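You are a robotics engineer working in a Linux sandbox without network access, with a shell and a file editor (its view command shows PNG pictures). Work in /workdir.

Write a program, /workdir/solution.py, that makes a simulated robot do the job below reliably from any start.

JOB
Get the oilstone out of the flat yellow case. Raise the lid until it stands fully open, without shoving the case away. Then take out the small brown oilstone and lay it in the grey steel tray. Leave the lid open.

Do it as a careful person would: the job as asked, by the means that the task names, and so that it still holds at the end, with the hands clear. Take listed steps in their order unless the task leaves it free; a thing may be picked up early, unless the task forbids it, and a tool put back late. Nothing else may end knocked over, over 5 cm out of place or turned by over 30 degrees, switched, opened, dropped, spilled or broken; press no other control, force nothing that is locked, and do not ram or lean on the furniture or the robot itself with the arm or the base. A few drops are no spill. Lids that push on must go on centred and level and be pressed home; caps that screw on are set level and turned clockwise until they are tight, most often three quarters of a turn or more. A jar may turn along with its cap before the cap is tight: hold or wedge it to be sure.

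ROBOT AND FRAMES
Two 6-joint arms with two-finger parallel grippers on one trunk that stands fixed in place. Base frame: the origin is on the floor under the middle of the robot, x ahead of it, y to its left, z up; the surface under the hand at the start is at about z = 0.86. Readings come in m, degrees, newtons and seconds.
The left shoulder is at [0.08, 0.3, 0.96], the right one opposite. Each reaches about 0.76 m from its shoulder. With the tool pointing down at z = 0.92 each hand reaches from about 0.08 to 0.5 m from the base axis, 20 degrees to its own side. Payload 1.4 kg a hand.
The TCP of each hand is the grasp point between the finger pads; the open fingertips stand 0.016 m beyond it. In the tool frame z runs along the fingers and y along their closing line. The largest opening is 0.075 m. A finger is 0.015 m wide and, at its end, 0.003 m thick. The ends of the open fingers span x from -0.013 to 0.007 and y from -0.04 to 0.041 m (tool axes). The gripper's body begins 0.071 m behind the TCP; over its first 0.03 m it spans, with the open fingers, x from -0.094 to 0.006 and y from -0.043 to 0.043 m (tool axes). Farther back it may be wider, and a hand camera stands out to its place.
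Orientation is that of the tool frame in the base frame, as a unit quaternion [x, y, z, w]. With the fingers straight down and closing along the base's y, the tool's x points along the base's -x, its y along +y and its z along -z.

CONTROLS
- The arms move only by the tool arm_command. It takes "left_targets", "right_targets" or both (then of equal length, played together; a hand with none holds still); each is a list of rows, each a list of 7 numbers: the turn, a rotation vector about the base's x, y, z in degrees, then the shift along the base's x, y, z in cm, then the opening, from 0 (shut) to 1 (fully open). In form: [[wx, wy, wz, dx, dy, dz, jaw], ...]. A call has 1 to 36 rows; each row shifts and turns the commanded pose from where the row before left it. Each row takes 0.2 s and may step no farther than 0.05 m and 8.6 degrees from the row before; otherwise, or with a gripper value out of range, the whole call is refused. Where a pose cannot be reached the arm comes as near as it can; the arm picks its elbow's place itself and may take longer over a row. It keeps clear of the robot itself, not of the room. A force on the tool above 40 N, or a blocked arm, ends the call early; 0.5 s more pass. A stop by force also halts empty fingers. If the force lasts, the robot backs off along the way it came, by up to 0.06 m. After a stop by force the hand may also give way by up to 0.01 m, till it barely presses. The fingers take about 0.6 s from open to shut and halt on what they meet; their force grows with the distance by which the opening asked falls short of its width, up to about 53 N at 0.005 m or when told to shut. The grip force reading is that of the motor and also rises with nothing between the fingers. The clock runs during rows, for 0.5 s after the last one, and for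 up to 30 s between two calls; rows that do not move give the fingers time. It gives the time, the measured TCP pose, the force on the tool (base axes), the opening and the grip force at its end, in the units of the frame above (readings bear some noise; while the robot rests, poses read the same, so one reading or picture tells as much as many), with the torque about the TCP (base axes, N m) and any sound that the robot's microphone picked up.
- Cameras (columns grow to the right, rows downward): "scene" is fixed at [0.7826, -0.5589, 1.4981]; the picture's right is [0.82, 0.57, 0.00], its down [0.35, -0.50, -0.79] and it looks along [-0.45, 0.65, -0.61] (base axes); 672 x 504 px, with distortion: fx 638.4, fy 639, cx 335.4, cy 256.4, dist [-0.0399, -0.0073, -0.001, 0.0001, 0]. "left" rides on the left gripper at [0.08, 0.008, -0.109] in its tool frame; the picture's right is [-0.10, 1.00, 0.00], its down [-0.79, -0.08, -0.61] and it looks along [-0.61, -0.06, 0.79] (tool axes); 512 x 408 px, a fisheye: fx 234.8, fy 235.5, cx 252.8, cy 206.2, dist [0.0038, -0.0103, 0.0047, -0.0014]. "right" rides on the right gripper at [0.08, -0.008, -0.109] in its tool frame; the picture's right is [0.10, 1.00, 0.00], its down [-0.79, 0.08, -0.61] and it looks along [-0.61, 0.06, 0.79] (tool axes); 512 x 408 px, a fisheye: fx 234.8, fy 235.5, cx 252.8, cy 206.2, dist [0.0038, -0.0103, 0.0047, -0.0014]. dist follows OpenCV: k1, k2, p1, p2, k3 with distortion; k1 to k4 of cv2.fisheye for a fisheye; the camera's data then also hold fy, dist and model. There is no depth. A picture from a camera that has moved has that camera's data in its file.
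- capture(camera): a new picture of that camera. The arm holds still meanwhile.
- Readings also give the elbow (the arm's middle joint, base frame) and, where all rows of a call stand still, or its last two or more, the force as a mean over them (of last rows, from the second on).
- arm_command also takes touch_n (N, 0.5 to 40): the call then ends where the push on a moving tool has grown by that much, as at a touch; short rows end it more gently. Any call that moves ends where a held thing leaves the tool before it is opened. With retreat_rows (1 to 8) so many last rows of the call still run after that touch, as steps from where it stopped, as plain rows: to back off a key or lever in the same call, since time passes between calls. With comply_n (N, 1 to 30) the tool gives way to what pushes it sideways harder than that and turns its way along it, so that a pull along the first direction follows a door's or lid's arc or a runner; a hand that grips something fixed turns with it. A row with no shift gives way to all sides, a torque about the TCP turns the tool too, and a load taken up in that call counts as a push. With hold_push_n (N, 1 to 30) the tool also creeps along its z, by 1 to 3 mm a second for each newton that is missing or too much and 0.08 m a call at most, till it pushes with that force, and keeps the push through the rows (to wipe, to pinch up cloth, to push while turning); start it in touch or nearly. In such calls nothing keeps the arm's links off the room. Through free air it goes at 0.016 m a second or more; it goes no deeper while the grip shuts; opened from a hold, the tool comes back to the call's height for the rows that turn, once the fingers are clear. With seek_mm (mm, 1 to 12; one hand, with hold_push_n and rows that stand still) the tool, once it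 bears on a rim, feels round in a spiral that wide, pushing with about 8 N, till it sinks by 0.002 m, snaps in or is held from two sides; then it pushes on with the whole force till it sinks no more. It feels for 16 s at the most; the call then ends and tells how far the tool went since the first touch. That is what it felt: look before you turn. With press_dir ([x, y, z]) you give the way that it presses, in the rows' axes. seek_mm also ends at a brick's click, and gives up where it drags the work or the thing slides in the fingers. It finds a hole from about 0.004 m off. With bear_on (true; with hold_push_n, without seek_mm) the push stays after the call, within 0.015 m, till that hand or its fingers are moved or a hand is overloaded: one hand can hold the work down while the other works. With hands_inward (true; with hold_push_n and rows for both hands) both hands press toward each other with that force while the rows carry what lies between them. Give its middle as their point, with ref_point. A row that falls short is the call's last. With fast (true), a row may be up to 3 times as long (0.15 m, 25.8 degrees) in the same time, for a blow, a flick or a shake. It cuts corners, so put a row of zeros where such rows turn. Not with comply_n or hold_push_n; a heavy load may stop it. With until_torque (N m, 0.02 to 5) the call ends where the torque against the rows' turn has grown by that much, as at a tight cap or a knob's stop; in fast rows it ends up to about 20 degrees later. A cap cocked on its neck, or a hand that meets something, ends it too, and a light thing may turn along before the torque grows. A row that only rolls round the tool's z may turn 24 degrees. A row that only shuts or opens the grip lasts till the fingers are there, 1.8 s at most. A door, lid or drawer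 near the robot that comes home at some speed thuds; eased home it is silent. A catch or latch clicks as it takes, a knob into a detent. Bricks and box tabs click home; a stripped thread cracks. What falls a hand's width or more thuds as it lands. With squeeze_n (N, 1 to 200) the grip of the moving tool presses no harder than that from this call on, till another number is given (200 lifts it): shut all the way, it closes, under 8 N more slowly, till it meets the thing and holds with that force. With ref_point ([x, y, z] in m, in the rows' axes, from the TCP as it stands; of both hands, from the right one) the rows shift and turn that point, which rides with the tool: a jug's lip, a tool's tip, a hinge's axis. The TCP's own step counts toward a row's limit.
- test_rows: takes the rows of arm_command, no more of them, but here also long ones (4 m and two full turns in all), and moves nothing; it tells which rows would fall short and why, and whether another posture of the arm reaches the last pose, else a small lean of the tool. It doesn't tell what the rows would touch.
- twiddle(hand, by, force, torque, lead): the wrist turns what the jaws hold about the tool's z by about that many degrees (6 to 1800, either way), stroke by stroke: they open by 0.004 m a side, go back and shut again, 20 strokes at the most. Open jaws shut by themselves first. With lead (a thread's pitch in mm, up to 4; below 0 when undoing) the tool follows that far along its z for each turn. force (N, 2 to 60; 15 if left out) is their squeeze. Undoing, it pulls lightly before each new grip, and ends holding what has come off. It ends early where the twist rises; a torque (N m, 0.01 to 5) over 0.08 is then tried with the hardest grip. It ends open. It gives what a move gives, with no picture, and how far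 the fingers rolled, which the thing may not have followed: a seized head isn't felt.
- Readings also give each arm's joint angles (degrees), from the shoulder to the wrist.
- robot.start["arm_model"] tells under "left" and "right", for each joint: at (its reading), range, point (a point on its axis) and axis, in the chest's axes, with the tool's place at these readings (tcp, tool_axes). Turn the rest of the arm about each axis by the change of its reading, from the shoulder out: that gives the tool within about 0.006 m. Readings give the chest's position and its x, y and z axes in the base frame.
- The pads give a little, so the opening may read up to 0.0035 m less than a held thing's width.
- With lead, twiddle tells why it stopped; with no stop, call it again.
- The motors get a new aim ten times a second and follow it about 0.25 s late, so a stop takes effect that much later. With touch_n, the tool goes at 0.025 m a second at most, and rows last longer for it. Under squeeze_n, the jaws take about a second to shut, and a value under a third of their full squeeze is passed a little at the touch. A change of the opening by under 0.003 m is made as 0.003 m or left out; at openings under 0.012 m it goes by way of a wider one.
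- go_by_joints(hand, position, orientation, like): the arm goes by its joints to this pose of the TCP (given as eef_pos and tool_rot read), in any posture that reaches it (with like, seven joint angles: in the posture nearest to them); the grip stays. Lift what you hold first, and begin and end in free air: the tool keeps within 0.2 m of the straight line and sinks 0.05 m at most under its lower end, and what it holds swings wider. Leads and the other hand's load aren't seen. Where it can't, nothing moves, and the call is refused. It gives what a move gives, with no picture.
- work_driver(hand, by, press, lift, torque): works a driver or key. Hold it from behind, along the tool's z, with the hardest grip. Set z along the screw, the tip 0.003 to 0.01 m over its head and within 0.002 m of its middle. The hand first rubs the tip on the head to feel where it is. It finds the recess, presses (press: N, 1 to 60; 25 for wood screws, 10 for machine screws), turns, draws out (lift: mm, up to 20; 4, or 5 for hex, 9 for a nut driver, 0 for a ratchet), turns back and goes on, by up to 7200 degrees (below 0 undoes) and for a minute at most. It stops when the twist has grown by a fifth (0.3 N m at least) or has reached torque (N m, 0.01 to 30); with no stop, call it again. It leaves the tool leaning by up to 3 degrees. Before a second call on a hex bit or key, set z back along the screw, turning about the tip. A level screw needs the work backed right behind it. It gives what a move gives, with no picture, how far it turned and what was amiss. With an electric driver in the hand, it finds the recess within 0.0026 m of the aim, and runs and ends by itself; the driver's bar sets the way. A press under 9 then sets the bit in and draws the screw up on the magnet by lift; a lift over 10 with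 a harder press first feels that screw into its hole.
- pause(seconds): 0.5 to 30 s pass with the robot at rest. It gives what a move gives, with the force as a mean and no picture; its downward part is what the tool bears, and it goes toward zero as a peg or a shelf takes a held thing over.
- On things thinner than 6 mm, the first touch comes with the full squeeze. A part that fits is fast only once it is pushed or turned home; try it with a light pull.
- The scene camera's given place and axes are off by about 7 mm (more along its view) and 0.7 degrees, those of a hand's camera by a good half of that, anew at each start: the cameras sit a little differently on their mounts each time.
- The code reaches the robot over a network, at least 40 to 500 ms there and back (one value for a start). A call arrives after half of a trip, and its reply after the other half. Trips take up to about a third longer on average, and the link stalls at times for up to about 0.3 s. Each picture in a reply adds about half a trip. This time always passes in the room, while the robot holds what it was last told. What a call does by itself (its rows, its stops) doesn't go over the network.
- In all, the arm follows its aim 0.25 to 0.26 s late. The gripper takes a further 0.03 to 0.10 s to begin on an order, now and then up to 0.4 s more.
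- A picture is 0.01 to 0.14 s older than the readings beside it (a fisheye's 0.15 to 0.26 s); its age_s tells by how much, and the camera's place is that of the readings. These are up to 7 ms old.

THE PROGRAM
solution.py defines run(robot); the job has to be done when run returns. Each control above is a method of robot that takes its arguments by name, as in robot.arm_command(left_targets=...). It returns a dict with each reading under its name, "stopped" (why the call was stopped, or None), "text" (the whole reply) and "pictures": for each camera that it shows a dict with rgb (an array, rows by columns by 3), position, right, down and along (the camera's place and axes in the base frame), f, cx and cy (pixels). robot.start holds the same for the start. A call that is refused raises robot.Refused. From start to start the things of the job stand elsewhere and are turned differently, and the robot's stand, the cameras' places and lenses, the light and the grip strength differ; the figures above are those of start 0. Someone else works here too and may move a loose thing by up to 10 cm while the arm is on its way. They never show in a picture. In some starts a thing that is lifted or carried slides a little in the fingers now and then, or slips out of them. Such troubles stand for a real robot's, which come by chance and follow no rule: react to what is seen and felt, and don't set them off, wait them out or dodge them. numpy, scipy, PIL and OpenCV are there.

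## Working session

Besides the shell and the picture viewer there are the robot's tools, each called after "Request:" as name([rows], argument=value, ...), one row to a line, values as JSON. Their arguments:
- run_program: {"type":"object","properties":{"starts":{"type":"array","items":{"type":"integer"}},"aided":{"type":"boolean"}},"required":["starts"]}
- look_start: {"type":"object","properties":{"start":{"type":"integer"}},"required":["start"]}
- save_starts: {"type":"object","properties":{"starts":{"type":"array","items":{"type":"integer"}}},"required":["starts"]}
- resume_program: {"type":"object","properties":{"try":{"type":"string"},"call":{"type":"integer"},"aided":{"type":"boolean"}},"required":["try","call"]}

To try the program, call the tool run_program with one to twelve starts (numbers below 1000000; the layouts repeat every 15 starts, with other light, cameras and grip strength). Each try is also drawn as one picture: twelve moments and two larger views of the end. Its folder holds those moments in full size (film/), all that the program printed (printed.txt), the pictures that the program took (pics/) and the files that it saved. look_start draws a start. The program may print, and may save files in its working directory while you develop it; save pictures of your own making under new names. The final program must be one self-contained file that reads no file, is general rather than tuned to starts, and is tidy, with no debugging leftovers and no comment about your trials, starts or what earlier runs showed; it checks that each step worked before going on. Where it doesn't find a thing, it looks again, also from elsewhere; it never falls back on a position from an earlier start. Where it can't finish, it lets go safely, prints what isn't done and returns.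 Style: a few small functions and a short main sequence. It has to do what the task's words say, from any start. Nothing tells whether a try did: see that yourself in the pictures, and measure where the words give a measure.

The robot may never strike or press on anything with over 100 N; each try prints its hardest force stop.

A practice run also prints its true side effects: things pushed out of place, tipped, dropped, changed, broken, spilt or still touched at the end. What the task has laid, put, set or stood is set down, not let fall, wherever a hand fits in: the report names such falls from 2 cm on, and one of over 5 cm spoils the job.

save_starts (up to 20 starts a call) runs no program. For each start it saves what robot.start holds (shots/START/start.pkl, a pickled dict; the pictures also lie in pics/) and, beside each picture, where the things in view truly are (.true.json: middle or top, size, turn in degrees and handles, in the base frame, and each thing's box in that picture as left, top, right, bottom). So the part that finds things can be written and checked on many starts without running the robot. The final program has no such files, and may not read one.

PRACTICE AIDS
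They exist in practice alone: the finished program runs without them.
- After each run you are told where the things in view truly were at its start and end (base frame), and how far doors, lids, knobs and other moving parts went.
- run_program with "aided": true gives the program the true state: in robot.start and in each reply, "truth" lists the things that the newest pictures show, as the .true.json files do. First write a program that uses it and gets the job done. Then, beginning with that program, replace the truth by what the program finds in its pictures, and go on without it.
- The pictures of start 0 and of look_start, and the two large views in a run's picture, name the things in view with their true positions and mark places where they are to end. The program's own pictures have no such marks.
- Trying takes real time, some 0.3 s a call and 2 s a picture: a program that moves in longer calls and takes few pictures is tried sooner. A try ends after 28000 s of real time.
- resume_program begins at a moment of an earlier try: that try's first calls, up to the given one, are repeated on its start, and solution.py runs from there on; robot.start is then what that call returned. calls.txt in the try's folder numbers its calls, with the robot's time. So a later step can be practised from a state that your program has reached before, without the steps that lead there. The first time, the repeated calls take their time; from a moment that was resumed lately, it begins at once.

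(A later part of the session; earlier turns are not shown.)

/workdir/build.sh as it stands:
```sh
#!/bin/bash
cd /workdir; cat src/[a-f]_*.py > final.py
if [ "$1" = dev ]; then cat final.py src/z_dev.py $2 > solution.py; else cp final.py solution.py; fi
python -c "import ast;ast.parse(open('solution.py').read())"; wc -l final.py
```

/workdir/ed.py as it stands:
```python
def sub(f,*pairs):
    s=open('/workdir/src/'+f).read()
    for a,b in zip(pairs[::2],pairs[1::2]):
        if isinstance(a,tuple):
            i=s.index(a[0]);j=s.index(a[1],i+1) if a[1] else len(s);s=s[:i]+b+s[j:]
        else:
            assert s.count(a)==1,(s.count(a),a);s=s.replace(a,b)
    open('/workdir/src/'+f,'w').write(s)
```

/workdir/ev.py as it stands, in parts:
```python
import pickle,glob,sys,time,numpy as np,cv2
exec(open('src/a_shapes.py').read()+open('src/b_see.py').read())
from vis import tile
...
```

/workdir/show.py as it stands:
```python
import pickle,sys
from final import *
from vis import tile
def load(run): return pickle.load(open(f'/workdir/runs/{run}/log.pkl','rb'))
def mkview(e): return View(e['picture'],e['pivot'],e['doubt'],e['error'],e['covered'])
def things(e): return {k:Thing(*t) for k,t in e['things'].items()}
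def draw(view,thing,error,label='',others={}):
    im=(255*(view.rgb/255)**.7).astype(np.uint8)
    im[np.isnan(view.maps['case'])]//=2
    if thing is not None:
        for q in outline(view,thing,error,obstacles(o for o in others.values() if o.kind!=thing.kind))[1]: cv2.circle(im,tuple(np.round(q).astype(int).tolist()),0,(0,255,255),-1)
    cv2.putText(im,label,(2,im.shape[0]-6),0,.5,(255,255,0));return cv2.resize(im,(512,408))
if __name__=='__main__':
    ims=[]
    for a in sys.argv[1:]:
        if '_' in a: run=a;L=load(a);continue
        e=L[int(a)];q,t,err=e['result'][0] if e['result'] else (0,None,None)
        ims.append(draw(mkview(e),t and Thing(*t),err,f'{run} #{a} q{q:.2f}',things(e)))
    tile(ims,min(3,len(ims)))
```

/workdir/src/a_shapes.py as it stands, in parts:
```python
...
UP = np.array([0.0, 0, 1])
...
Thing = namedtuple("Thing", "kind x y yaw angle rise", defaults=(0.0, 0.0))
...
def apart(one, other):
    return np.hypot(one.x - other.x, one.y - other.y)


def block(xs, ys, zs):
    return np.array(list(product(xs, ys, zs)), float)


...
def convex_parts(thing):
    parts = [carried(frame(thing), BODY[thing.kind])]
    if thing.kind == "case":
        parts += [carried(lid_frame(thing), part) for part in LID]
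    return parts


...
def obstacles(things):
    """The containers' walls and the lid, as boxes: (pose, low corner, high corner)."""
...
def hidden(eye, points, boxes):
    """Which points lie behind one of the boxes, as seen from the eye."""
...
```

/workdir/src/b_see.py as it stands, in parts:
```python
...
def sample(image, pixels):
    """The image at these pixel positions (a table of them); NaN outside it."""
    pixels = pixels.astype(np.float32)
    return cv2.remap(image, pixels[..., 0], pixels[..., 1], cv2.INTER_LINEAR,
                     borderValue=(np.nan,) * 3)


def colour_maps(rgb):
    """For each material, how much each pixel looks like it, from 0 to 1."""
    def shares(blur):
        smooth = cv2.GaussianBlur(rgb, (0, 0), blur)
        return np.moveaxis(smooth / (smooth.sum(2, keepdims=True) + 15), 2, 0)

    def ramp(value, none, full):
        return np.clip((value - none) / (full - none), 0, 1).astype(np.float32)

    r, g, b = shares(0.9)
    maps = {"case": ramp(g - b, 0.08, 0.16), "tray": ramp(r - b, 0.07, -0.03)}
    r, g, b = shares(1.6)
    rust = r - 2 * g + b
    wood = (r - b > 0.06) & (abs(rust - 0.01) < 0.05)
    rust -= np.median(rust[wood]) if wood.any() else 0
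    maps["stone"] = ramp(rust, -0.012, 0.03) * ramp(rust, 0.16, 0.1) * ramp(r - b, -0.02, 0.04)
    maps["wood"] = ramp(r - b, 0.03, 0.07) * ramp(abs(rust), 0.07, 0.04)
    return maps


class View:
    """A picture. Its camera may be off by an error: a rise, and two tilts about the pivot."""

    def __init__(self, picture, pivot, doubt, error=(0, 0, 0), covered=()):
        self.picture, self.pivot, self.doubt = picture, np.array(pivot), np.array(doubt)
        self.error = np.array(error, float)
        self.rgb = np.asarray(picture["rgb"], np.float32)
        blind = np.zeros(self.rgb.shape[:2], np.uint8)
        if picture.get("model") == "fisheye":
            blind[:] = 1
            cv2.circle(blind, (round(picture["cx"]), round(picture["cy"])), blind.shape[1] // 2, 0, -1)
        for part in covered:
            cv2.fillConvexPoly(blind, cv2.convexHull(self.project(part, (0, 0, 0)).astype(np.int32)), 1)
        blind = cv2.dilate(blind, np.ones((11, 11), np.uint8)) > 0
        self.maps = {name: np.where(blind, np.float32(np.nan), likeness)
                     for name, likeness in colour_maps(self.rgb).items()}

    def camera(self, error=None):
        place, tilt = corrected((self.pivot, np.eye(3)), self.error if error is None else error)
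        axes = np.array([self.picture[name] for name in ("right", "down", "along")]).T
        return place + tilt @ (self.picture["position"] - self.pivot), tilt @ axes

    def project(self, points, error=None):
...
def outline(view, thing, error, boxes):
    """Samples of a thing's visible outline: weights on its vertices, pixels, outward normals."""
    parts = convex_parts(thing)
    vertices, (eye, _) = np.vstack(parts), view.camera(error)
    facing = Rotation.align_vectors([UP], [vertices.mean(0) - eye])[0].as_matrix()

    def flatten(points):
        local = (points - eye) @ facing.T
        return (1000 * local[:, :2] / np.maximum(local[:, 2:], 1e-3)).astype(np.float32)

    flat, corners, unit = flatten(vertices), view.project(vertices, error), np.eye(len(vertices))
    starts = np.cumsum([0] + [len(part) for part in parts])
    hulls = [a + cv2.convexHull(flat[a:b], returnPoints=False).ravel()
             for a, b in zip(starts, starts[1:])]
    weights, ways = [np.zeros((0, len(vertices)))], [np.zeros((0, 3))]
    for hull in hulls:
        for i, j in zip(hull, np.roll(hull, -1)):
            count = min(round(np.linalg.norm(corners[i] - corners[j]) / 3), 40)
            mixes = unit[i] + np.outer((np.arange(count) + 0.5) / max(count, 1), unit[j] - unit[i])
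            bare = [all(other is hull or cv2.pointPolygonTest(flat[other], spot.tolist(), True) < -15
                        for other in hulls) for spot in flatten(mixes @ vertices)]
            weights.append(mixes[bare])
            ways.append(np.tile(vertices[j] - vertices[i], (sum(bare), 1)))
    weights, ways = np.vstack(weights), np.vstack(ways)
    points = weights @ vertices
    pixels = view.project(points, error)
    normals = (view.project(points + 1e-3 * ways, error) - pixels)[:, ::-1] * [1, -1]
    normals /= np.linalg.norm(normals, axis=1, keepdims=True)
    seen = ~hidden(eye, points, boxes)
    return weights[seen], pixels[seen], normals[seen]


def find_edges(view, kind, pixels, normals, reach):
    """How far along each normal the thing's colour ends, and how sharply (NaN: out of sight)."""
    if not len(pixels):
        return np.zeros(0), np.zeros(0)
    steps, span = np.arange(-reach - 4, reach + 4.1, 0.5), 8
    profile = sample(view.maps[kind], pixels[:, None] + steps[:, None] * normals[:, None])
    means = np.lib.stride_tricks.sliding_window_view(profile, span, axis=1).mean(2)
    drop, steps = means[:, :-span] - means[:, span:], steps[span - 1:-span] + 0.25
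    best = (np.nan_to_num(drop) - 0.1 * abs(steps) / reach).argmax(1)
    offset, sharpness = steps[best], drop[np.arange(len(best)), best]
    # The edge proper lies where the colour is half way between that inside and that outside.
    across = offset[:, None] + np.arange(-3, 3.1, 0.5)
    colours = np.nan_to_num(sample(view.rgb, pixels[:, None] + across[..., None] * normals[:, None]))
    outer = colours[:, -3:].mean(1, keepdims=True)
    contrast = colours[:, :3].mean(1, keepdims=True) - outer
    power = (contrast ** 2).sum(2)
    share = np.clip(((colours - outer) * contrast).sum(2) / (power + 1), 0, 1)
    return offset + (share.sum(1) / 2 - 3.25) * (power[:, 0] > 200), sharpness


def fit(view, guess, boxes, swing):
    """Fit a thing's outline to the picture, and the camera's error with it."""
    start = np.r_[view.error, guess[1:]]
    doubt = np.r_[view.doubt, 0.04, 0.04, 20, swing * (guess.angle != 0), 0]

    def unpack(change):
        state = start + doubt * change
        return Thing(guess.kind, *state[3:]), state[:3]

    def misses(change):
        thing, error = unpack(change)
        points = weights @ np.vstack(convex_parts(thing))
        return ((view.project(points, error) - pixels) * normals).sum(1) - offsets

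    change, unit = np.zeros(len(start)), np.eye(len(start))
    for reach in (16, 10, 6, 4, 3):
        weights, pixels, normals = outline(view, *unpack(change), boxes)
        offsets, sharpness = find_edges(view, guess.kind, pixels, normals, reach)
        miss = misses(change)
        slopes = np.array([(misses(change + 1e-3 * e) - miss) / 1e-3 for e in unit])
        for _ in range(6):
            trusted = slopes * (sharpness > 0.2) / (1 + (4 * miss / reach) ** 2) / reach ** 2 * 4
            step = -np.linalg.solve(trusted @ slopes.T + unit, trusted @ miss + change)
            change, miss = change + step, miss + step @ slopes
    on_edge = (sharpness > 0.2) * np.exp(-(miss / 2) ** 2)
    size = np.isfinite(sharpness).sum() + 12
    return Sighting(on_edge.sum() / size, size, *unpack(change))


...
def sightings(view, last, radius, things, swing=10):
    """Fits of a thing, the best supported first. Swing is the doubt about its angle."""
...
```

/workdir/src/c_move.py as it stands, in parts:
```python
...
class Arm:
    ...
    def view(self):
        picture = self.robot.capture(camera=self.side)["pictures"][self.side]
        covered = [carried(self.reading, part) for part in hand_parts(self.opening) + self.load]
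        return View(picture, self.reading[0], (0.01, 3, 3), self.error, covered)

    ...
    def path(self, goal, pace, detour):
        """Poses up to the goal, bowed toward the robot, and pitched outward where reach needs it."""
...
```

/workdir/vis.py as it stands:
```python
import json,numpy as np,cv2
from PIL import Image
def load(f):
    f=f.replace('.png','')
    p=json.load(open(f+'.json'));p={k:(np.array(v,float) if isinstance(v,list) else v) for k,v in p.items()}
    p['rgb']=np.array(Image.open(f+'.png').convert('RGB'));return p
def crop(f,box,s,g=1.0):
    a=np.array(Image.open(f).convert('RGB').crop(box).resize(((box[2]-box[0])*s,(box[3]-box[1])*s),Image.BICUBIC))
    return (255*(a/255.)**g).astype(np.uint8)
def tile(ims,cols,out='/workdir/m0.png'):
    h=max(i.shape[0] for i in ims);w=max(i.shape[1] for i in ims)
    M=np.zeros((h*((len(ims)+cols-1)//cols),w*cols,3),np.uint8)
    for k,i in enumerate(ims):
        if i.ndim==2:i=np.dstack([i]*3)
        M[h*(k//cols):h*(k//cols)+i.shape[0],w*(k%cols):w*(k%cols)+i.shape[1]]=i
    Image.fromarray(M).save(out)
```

View /workdir/m0.png

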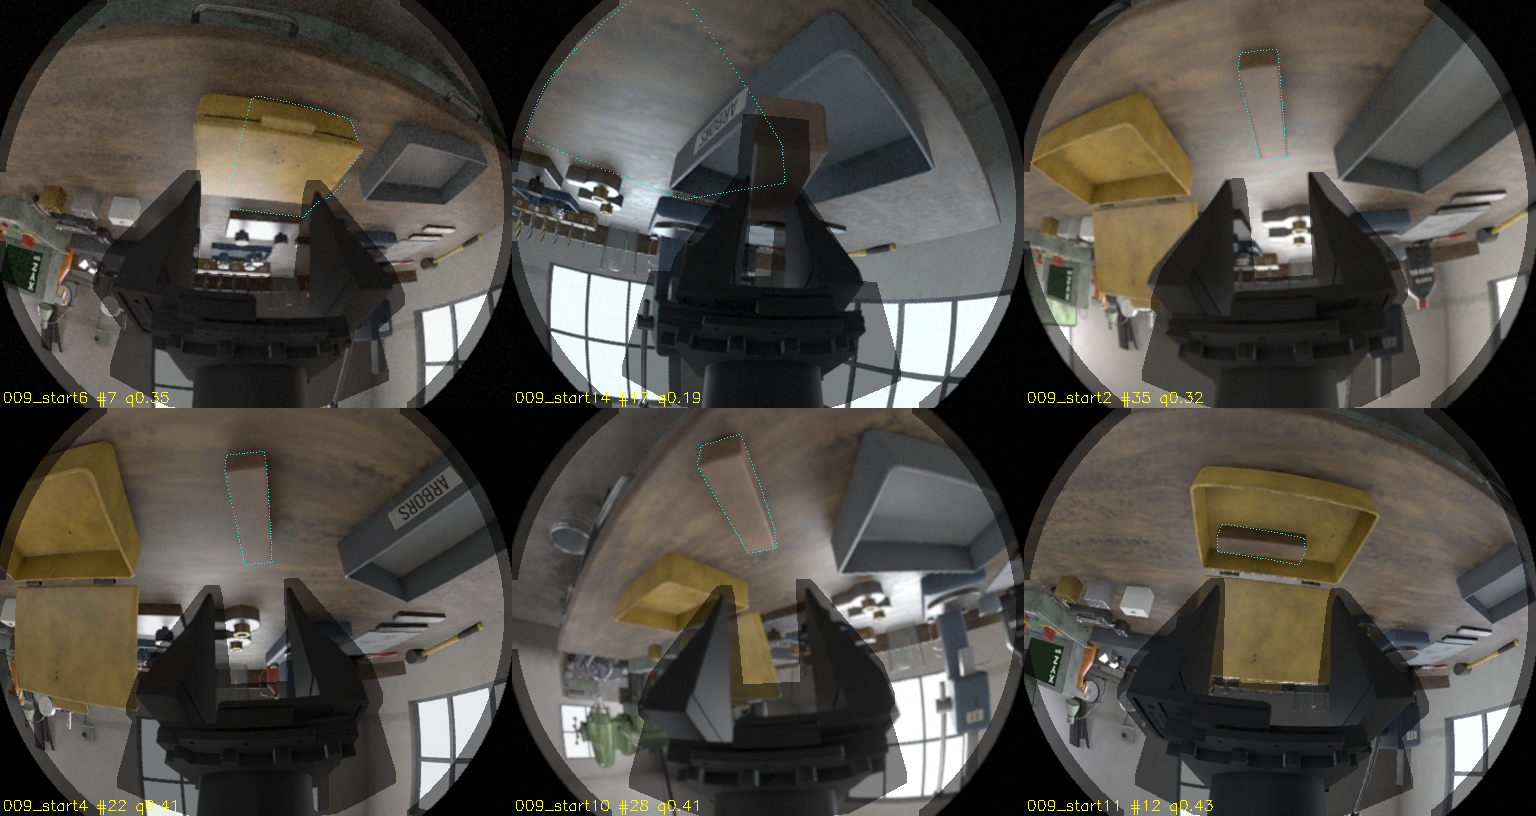

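```bash
cd /workdir && cat > maps.py <<'E'
from show import *
ims=[]
for a in sys.argv[1:]:
    if '_' in a: run=a;L=load(a);continue
    e=L[int(a)];v=mkview(e);T=things(e)
    r=sightings(v,Thing(*e['last']),e['radius'],T.values(),e['swing'])[0];t=r.thing
    m=np.dstack([(np.nan_to_num(v.maps[t.kind],nan=.3)*255).astype(np.uint8)]*3)
    w,p,n=outline(v,t,r.error,obstacles(o for o in T.values() if o.kind!=t.kind));off,sh=find_edges(v,t.kind,p,n,3)
    c=np.clip(p.mean(0),[100,100],[412,308]).astype(int) if t.kind=='stone' else np.array([256,204]);h=100 if t.kind=='stone' else 204;s=180/h
    for im in (v.rgb.astype(np.uint8),m):
        im=cv2.resize(im[c[1]-h:c[1]+h,c[0]-h:c[0]+h],(360,360))
        for q,k in zip((p+off[:,None]*n-c+h+.5)*s-.5,sh):
            if np.isfinite(k): cv2.circle(im,tuple(np.round(q).astype(int).tolist()),1,(0,255,0) if k>.2 else (255,0,0),-1)
        cv2.putText(im,'%s #%s %.2f'%(run,a,r.quality),(2,350),0,.5,(255,255,0));ims.append(im)
tile(ims,4)
E
python maps.py 009_start2 35 009_start10 28 009_start11 12 009_start14 19; python - <<'E'
import sys;sys.path.insert(0,'/workdir')
from show import *
import glob
R=[]
for d in sorted(glob.glob('/workdir/runs/00[789]*')):
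    for e in load(d.split('/')[-1]):
        if e['kind']=='tray' and len(e['covered']) and e['result'] and e['result'][0][0]>.5:
            v=mkview(e);q,t,err=e['result'][0];t=Thing(*t)
            w,p,n=outline(v,t,err,[]);ok=np.isfinite(sample(v.maps['tray'],p[None]))[0]
            ins=sample(v.rgb,(p-5*n)[None])[0][ok];out=sample(v.rgb,(p+5*n)[None])[0][ok]
            f=lambda c:(c[...,0]-c[...,2])/(c.sum(-1)+15)
            g=v.rgb[300:400,200:300].reshape(-1,3).mean(0)
            lum=v.rgb.sum(2);b=v.rgb[(lum>450)&(v.rgb.max(2)<245)&(abs(f(v.rgb))<.08)]
            R.append([np.nanmedian(f(ins)),np.nanpercentile(f(out),25),np.nanmedian(f(out)),f(g),np.median(f(b)),g.mean()])
R=np.array(R);np.set_printoptions(precision=3,suppress=True);print(len(R));print(np.percentile(R,[0,10,50,90,100],axis=0));print(np.corrcoef(R.T)[0])
E
```

```text
136
[[-0.065 -0.026  0.006 -0.058 -0.037 14.82 ]
 [-0.045  0.016  0.047 -0.023 -0.014 20.053]
 [-0.022  0.045  0.09  -0.003 -0.004 28.061]
 [-0.001  0.078  0.114  0.019  0.019 38.042]
 [ 0.017  0.109  0.15   0.031  0.032 58.995]]
[ 1.     0.496  0.569  0.919  0.802 -0.024]
```

View /workdir/m0.png

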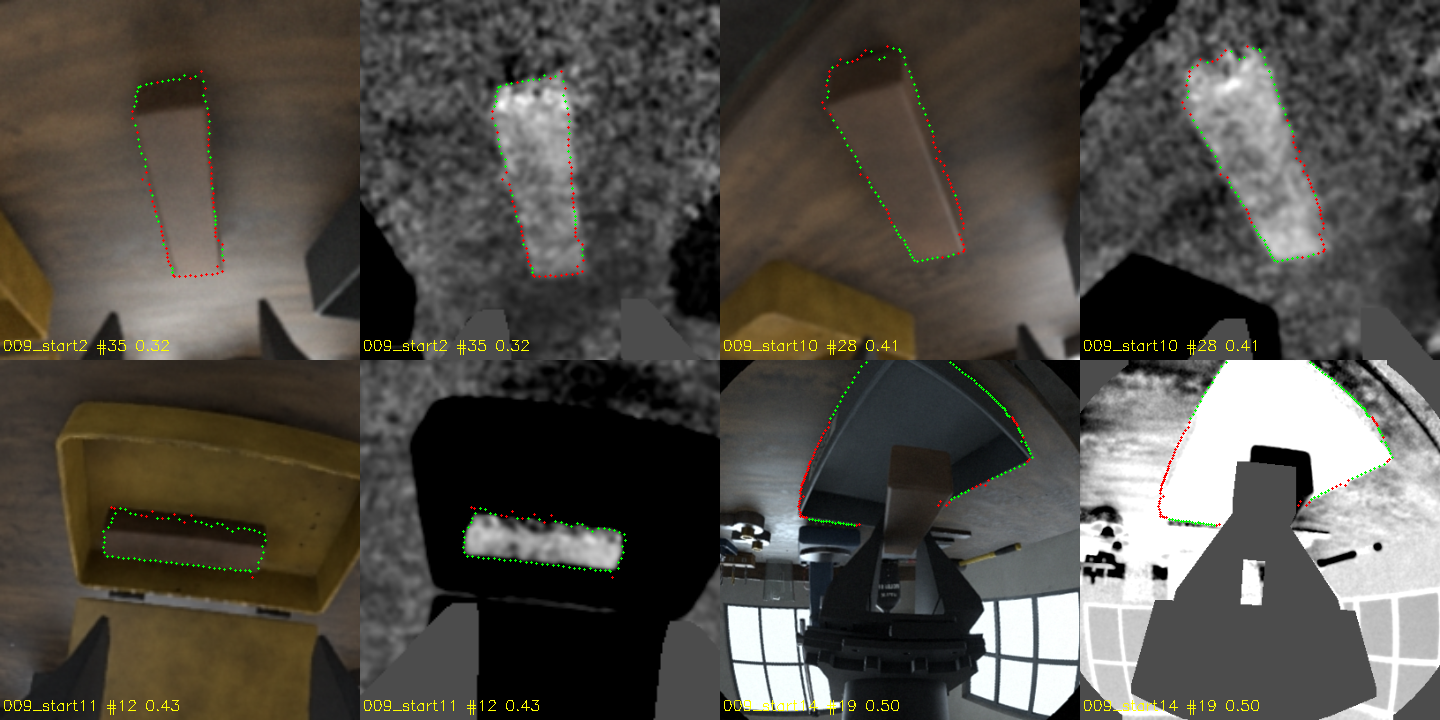

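```bash
cd /workdir && nproc && cat > ev2.py <<'E'
import os;os.environ['OMP_NUM_THREADS']=os.environ['OPENBLAS_NUM_THREADS']='1'
from show import *
import glob,multiprocessing as mp
cv2.setNumThreads(0)
def good(t,tr,wide): return apart(t,tr)<(.06 if wide else .04) and abs((t.yaw-tr.yaw+90)%180-90)<(15 if wide else 9)
def job(run):
    R=[]
    for i,e in enumerate(load(run)):
        if e['kind'] not in e['true'] or e['kind'][0] not in sys.argv[1]: continue
        v=mkview(e);tr=Thing(*e['true'][e['kind']]);wide=e['radius']>.3
        F=sightings(v,Thing(*e['last']),e['radius'],things(e).values(),e['swing'])
        if not F: continue
        g=[good(f.thing,tr,wide) for f in F]
        where='' if tr.kind!='stone' else ' bench' if tr.rise<.002 else ' in'
        R.append((e['kind']+where+(' wide' if wide else '' if e['swing'] else ' side'),run,i,g[0],F[0].quality,max([f.quality for f,k in zip(F,g) if apart(f.thing,tr)>.07]+[0]),F[0].thing.angle,(F[0].error[0]-v.error[0])*1000,tr.angle))
    return R
if __name__=='__main__':
    runs=[d.split('/')[-2] for p in sys.argv[2:] for d in sorted(glob.glob(f'/workdir/runs/{p}/log.pkl'))]
    R=sum(mp.Pool().map(job,runs,1),[]);pickle.dump(R,open('ev2.pkl','wb'))
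    for k in sorted({r[0] for r in R}):
        A=[r for r in R if r[0]==k];G=sorted([r for r in A if r[3]],key=lambda r:r[4]);B=sorted([r for r in A if not r[3]],key=lambda r:-r[4])
        nm=lambda r:'%s#%d:%.2f'%(r[1][1:].replace('start',''),r[2],r[4])
        print(k,len(A),'q',np.round(np.percentile([r[4] for r in G],[0,5,50]),2),nm(G[0]),'false',np.round(np.percentile([r[5] for r in A],[90,100]),2),'drise %.1f+-%.1f'%(np.mean([r[7] for r in G]),np.std([r[7] for r in G])),'wrong',len(B),*map(nm,B[:4]),'lean' if 'stone' in k else '',*[nm(r) for r in G if 'stone' in k and bool(r[6])!=(10<r[8]%90<80)][:4])
E
time python ev2.py cts '00[789]*'
```

```text
2
case 110 q [0.59 0.61 0.78] 07_13#9:0.59 false [0.4  0.45] drise 0.9+-6.2 wrong 1 09_6#7:0.35 
case side 102 q [0.58 0.62 0.77] 09_3#14:0.58 false [0.34 0.53] drise -3.3+-4.0 wrong 1 09_2#13:0.28 
case wide 48 q [0.   0.22 0.69] 09_10#4:0.00 false [0.54 0.6 ] drise -0.4+-3.0 wrong 1 09_14#4:0.44 
stone bench 31 q [0.32 0.37 0.57] 09_2#35:0.32 false [0.11 0.14] drise 0.4+-0.9 wrong 0 lean
stone in 84 q [0.43 0.5  0.68] 09_11#12:0.43 false [0.29 0.56] drise 3.1+-2.7 wrong 0 lean
tray 56 q [0.5  0.59 0.75] 09_14#19:0.50 false [0.49 0.62] drise -0.9+-6.2 wrong 1 09_14#17:0.19 
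tray side 52 q [0.3  0.53 0.78] 08_7#21:0.30 false [0.34 0.65] drise 1.5+-2.4 wrong 1 09_3#17:0.65 
tray wide 48 q [0.44 0.51 0.75] 08_7#1:0.44 false [0.54 0.62] drise 1.0+-4.1 wrong 0 
real	1m15.187s
user	2m26.005s
sys	0m0.804s
```

```bash
cd /workdir && python - <<'E'
import pickle
R=pickle.load(open('ev2.pkl','rb'))
print([(r[1],r[2],round(r[4],2)) for r in R if r[0]=='case wide' and r[4]<.5])
E
python maps.py 009_start10 4 009_start3 17 009_start2 13 008_start7 21
```

```text
[('009_start10', 4, np.float64(0.0)), ('009_start14', 4, np.float64(0.44)), ('009_start4', 4, np.float64(0.12)), ('009_start6', 6, np.float64(0.47)), ('009_start8', 4, np.float64(0.0))]
```

View /workdir/m0.png

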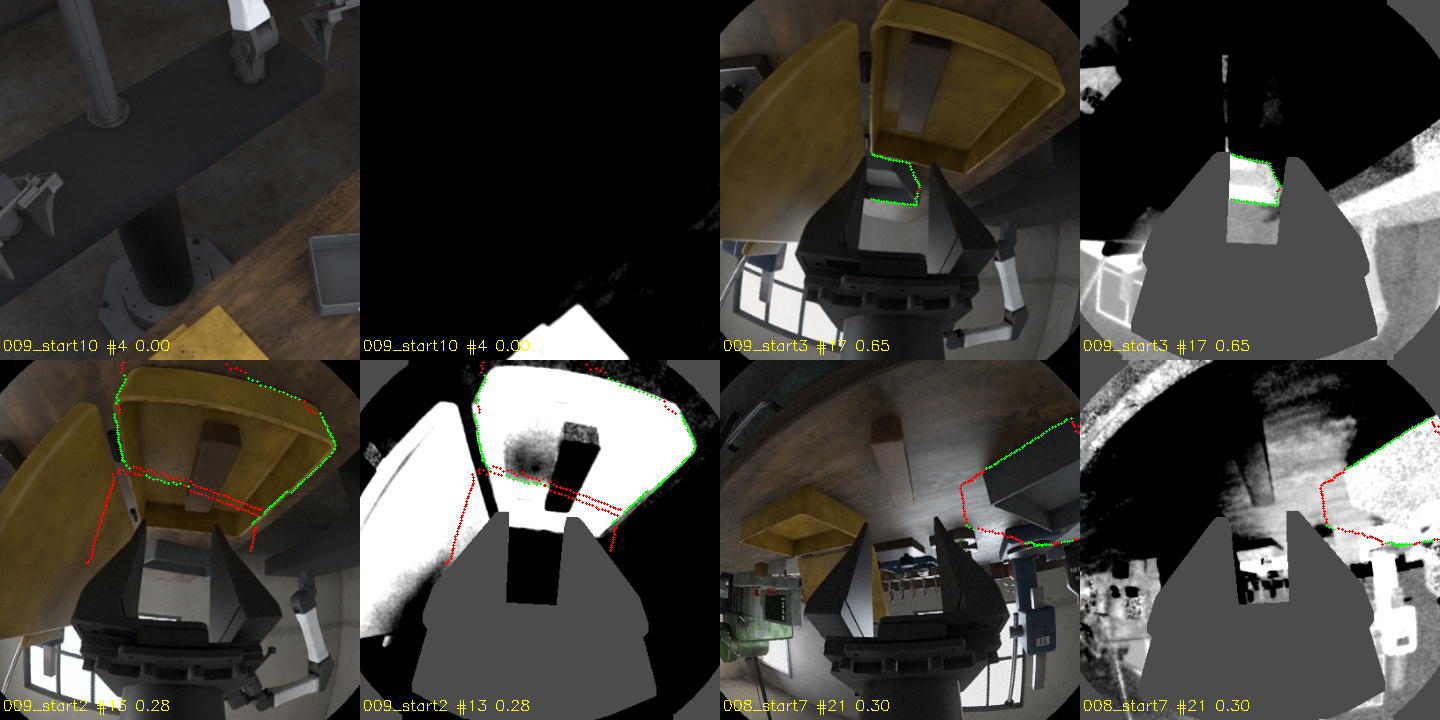

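```bash
cd /workdir && python - <<'E'
from show import *
e=load('009_start10')[4];v=mkview(e);t=Thing(*e['true']['case'])
print([(round(float(q),2),np.round(t[1:],3)) for q,t,_ in e['result'][:3]])
w,p,n=outline(v,t,None,[]);print(len(p),p[:2],n[:2],p.mean(0));print(find_edges(v,'case',p,n,16)[1].round(1)[::8])
print(sample(v.maps['case'],p[:1,None]+np.arange(-20,20,4)[:,None]*n[:1,None]))
E
```

```text
[(0.0, array([ 0.52, -0.2 ,  0.  ,  0.  ,  0.  ])), (0.0, array([ 0.52, -0.14, -6.  ,  0.  ,  0.  ])), (0.0, array([ 0.52, -0.26,  6.  ,  0.  ,  0.  ]))]
0 [] [] [nan nan]
[]<stdin>:4: RuntimeWarning: Mean of empty slice.
numpy/_core/_methods.py:136: RuntimeWarning: invalid value encountered in divide
  ret = um.true_divide(
Traceback (most recent call last):
  File "<stdin>", line 5, in <module>
  File "/workdir/final.py", line 175, in sample
    return cv2.remap(image, pixels[..., 0], pixels[..., 1], cv2.INTER_LINEAR,
           ~~~~~~~~~^^^^^^^^^^^^^^^^^^^^^^^^^^^^^^^^^^^^^^^^^^^^^^^^^^^^^^^^^
cv2.error: OpenCV(4.12.0) /io/opencv/modules/imgproc/src/imgwarp.cpp:1703: error: (-215:Assertion failed) !_map1.empty() in function 'remap'
```

```bash
cd /workdir && python - <<'E'
from ed import sub
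sub('b_see.py',('def colour_maps','class View'),'''def colour_maps(rgb):
    """For each material, how much each pixel looks like it, from 0 to 1."""
    def ramp(value, none, full):
        return np.clip((value - none) / (full - none), 0, 1).astype(np.float32)

    smooth = cv2.GaussianBlur(rgb, (0, 0), 1.2)
    light = smooth.sum(2) + 15
    r, g, b = np.moveaxis(smooth, 2, 0) / light
    warm, rust = r - b, r - 2 * g + b
    wood = (warm > 0.06) & (abs(rust - 0.01) < 0.05)
    if wood.any():
        rust, light = rust - np.median(rust[wood]), light / np.median(light[wood])
    return {"case": np.maximum(ramp(g - b, 0.08, 0.16), ramp(rust, -0.01, -0.06) * (r > g)),
            "tray": ramp(warm, 0.07, -0.03) * (1 - 0.6 * ramp(light, 0.8, 2.2)),
            "stone": ramp(rust, -0.01, 0.028) * ramp(rust, 0.22, 0.15) * ramp(warm, -0.01, 0.04),
            "wood": ramp(warm, 0.03, 0.07) * ramp(abs(rust), 0.07, 0.04)}


''',
'''        blind = np.zeros(self.rgb.shape[:2], np.uint8)
        if picture.get("model") == "fisheye":
            blind[:] = 1
            cv2.circle(blind, (round(picture["cx"]), round(picture["cy"])), blind.shape[1] // 2, 0, -1)
        for part in covered:
            cv2.fillConvexPoly(blind, cv2.convexHull(self.project(part, (0, 0, 0)).astype(np.int32)), 1)
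''','''        blind = np.zeros(self.rgb.shape[:2], np.uint8)
        if len(covered):
            blind[:] = 1
            cv2.circle(blind, (round(picture["cx"]), round(picture["cy"])), blind.shape[1] // 2, 0, -1)
            for part in covered:
                cv2.fillConvexPoly(blind, cv2.convexHull(self.project(part, (0, 0, 0)).astype(np.int32)), 1)
            gripper = self.rgb[-100:, blind.shape[1] // 2 - 50:][:, :100].mean((0, 1)) + 3
            self.rgb = self.rgb * gripper.mean() / gripper      # the gripper is a neutral grey
''',
'''    vertices, (eye, _) = np.vstack(parts), view.camera(error)
    facing = Rotation.align_vectors([UP], [vertices.mean(0) - eye])[0].as_matrix()
''','''    vertices, (eye, axes) = np.vstack(parts), view.camera(error)
    ahead = unit(vertices.mean(0) - eye)
    across = unit(np.cross(axes[:, 1], ahead))
    facing = np.array([across, np.cross(ahead, across), ahead])
''',
'flat, corners, unit = flatten','flat, corners, pure = flatten',
'mixes = unit[i] + np.outer((np.arange(count) + 0.5) / max(count, 1), unit[j] - unit[i])','mixes = pure[i] + np.outer((np.arange(count) + 0.5) / max(count, 1), pure[j] - pure[i])',
('    normals = (view.project(points + 1e-3','def find_edges'),'''    normals = unit(view.project(points + 1e-3 * ways, error) - pixels)[:, ::-1] * [1, -1]
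    pixels[hidden(eye, points, boxes)] = -1000
    return weights, pixels, normals


''',
('    steps, span = np.arange','    best = (np'),'''    steps = np.arange(-reach - 6, reach + 6.1, 0.5)
    profile = sample(view.maps[kind], pixels[:, None] + steps[:, None] * normals[:, None])
    inside = np.linspace(0.4, 1, 12) / 8.4
    drop = np.lib.stride_tricks.sliding_window_view(profile, 25, axis=1) @ np.r_[inside, 0, -inside[::-1]]
    steps = steps[12:-12]
''',
'change, unit = np.zeros','change, eye = np.zeros','for e in unit])','for e in eye])','slopes.T + unit','slopes.T + eye',
'(16, 10, 6, 4, 3)','(26, 16, 10, 6, 4, 3)',
'size = np.isfinite(sharpness).sum() + 12','size = np.where(np.isfinite(sharpness), 1, 0.2).sum() + 12')
sub('a_shapes.py','def block(','''def unit(vectors):
    return vectors / (np.linalg.norm(vectors, axis=-1, keepdims=True) + 1e-12)


def block(''')
E
./build.sh dev; python ev2.py cts '00[789]*'
```

```text
837 final.py
case 110 q [0.58 0.62 0.76] 09_6#7:0.58 false [0.54 0.61] drise -0.2+-5.6 wrong 0 
case side 102 q [0.43 0.64 0.72] 09_2#15:0.43 false [0.37 0.48] drise -3.9+-3.9 wrong 0 
case wide 48 q [0.   0.55 0.7 ] 09_10#4:0.00 false [0.53 0.58] drise -0.5+-3.3 wrong 3 07_12#5:0.53 09_4#4:0.50 09_14#4:0.42 
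stone bench 31 q [0.53 0.61 0.69] 08_7#22:0.53 false [0.16 0.19] drise 0.4+-1.0 wrong 0 lean
stone in 84 q [0.51 0.61 0.69] 08_7#13:0.51 false [0.41 0.49] drise 2.8+-2.5 wrong 0 lean
tray 56 q [0.52 0.62 0.73] 09_14#19:0.52 false [0.48 0.69] drise -0.6+-6.0 wrong 1 09_4#15:0.69 
tray side 52 q [0.49 0.6  0.73] 09_3#17:0.49 false [0.31 0.41] drise 1.9+-2.4 wrong 1 07_12#16:0.47 
tray wide 48 q [0.65 0.67 0.77] 08_7#1:0.65 false [0.52 0.54] drise 1.3+-4.2 wrong 1 08_7#2:0.53 
```

```bash
cd /workdir && python - <<'E'
from show import *
e=load('009_start10')[4];v=mkview(e);t=Thing(*e['true']['case'])
P=np.vstack(convex_parts(t));print(v.project(P)[:3],{k:e['picture'][k] for k in e['picture'] if k!='rgb'})
E
python maps.py 009_start4 15 009_start2 15 007_start12 16 008_start7 2
```

```text
[[210.74137788 425.33704421]
 [206.2067236  417.16388418]
 [297.13013625 357.14700826]] {'position': array([ 0.7741, -0.3225,  1.724 ]), 'right': array([0.6582, 0.7529, 0.    ]), 'down': array([ 0.6376, -0.5574, -0.5318]), 'along': array([-0.4004,  0.35  , -0.8469]), 'f': 633.0, 'cx': 335.4, 'cy': 256.4, 'fy': 633.6, 'dist': array([-0.0399, -0.0073, -0.001 ,  0.0001,  0.    ]), 'model': 'radial', 'age_s': 0.032}
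```

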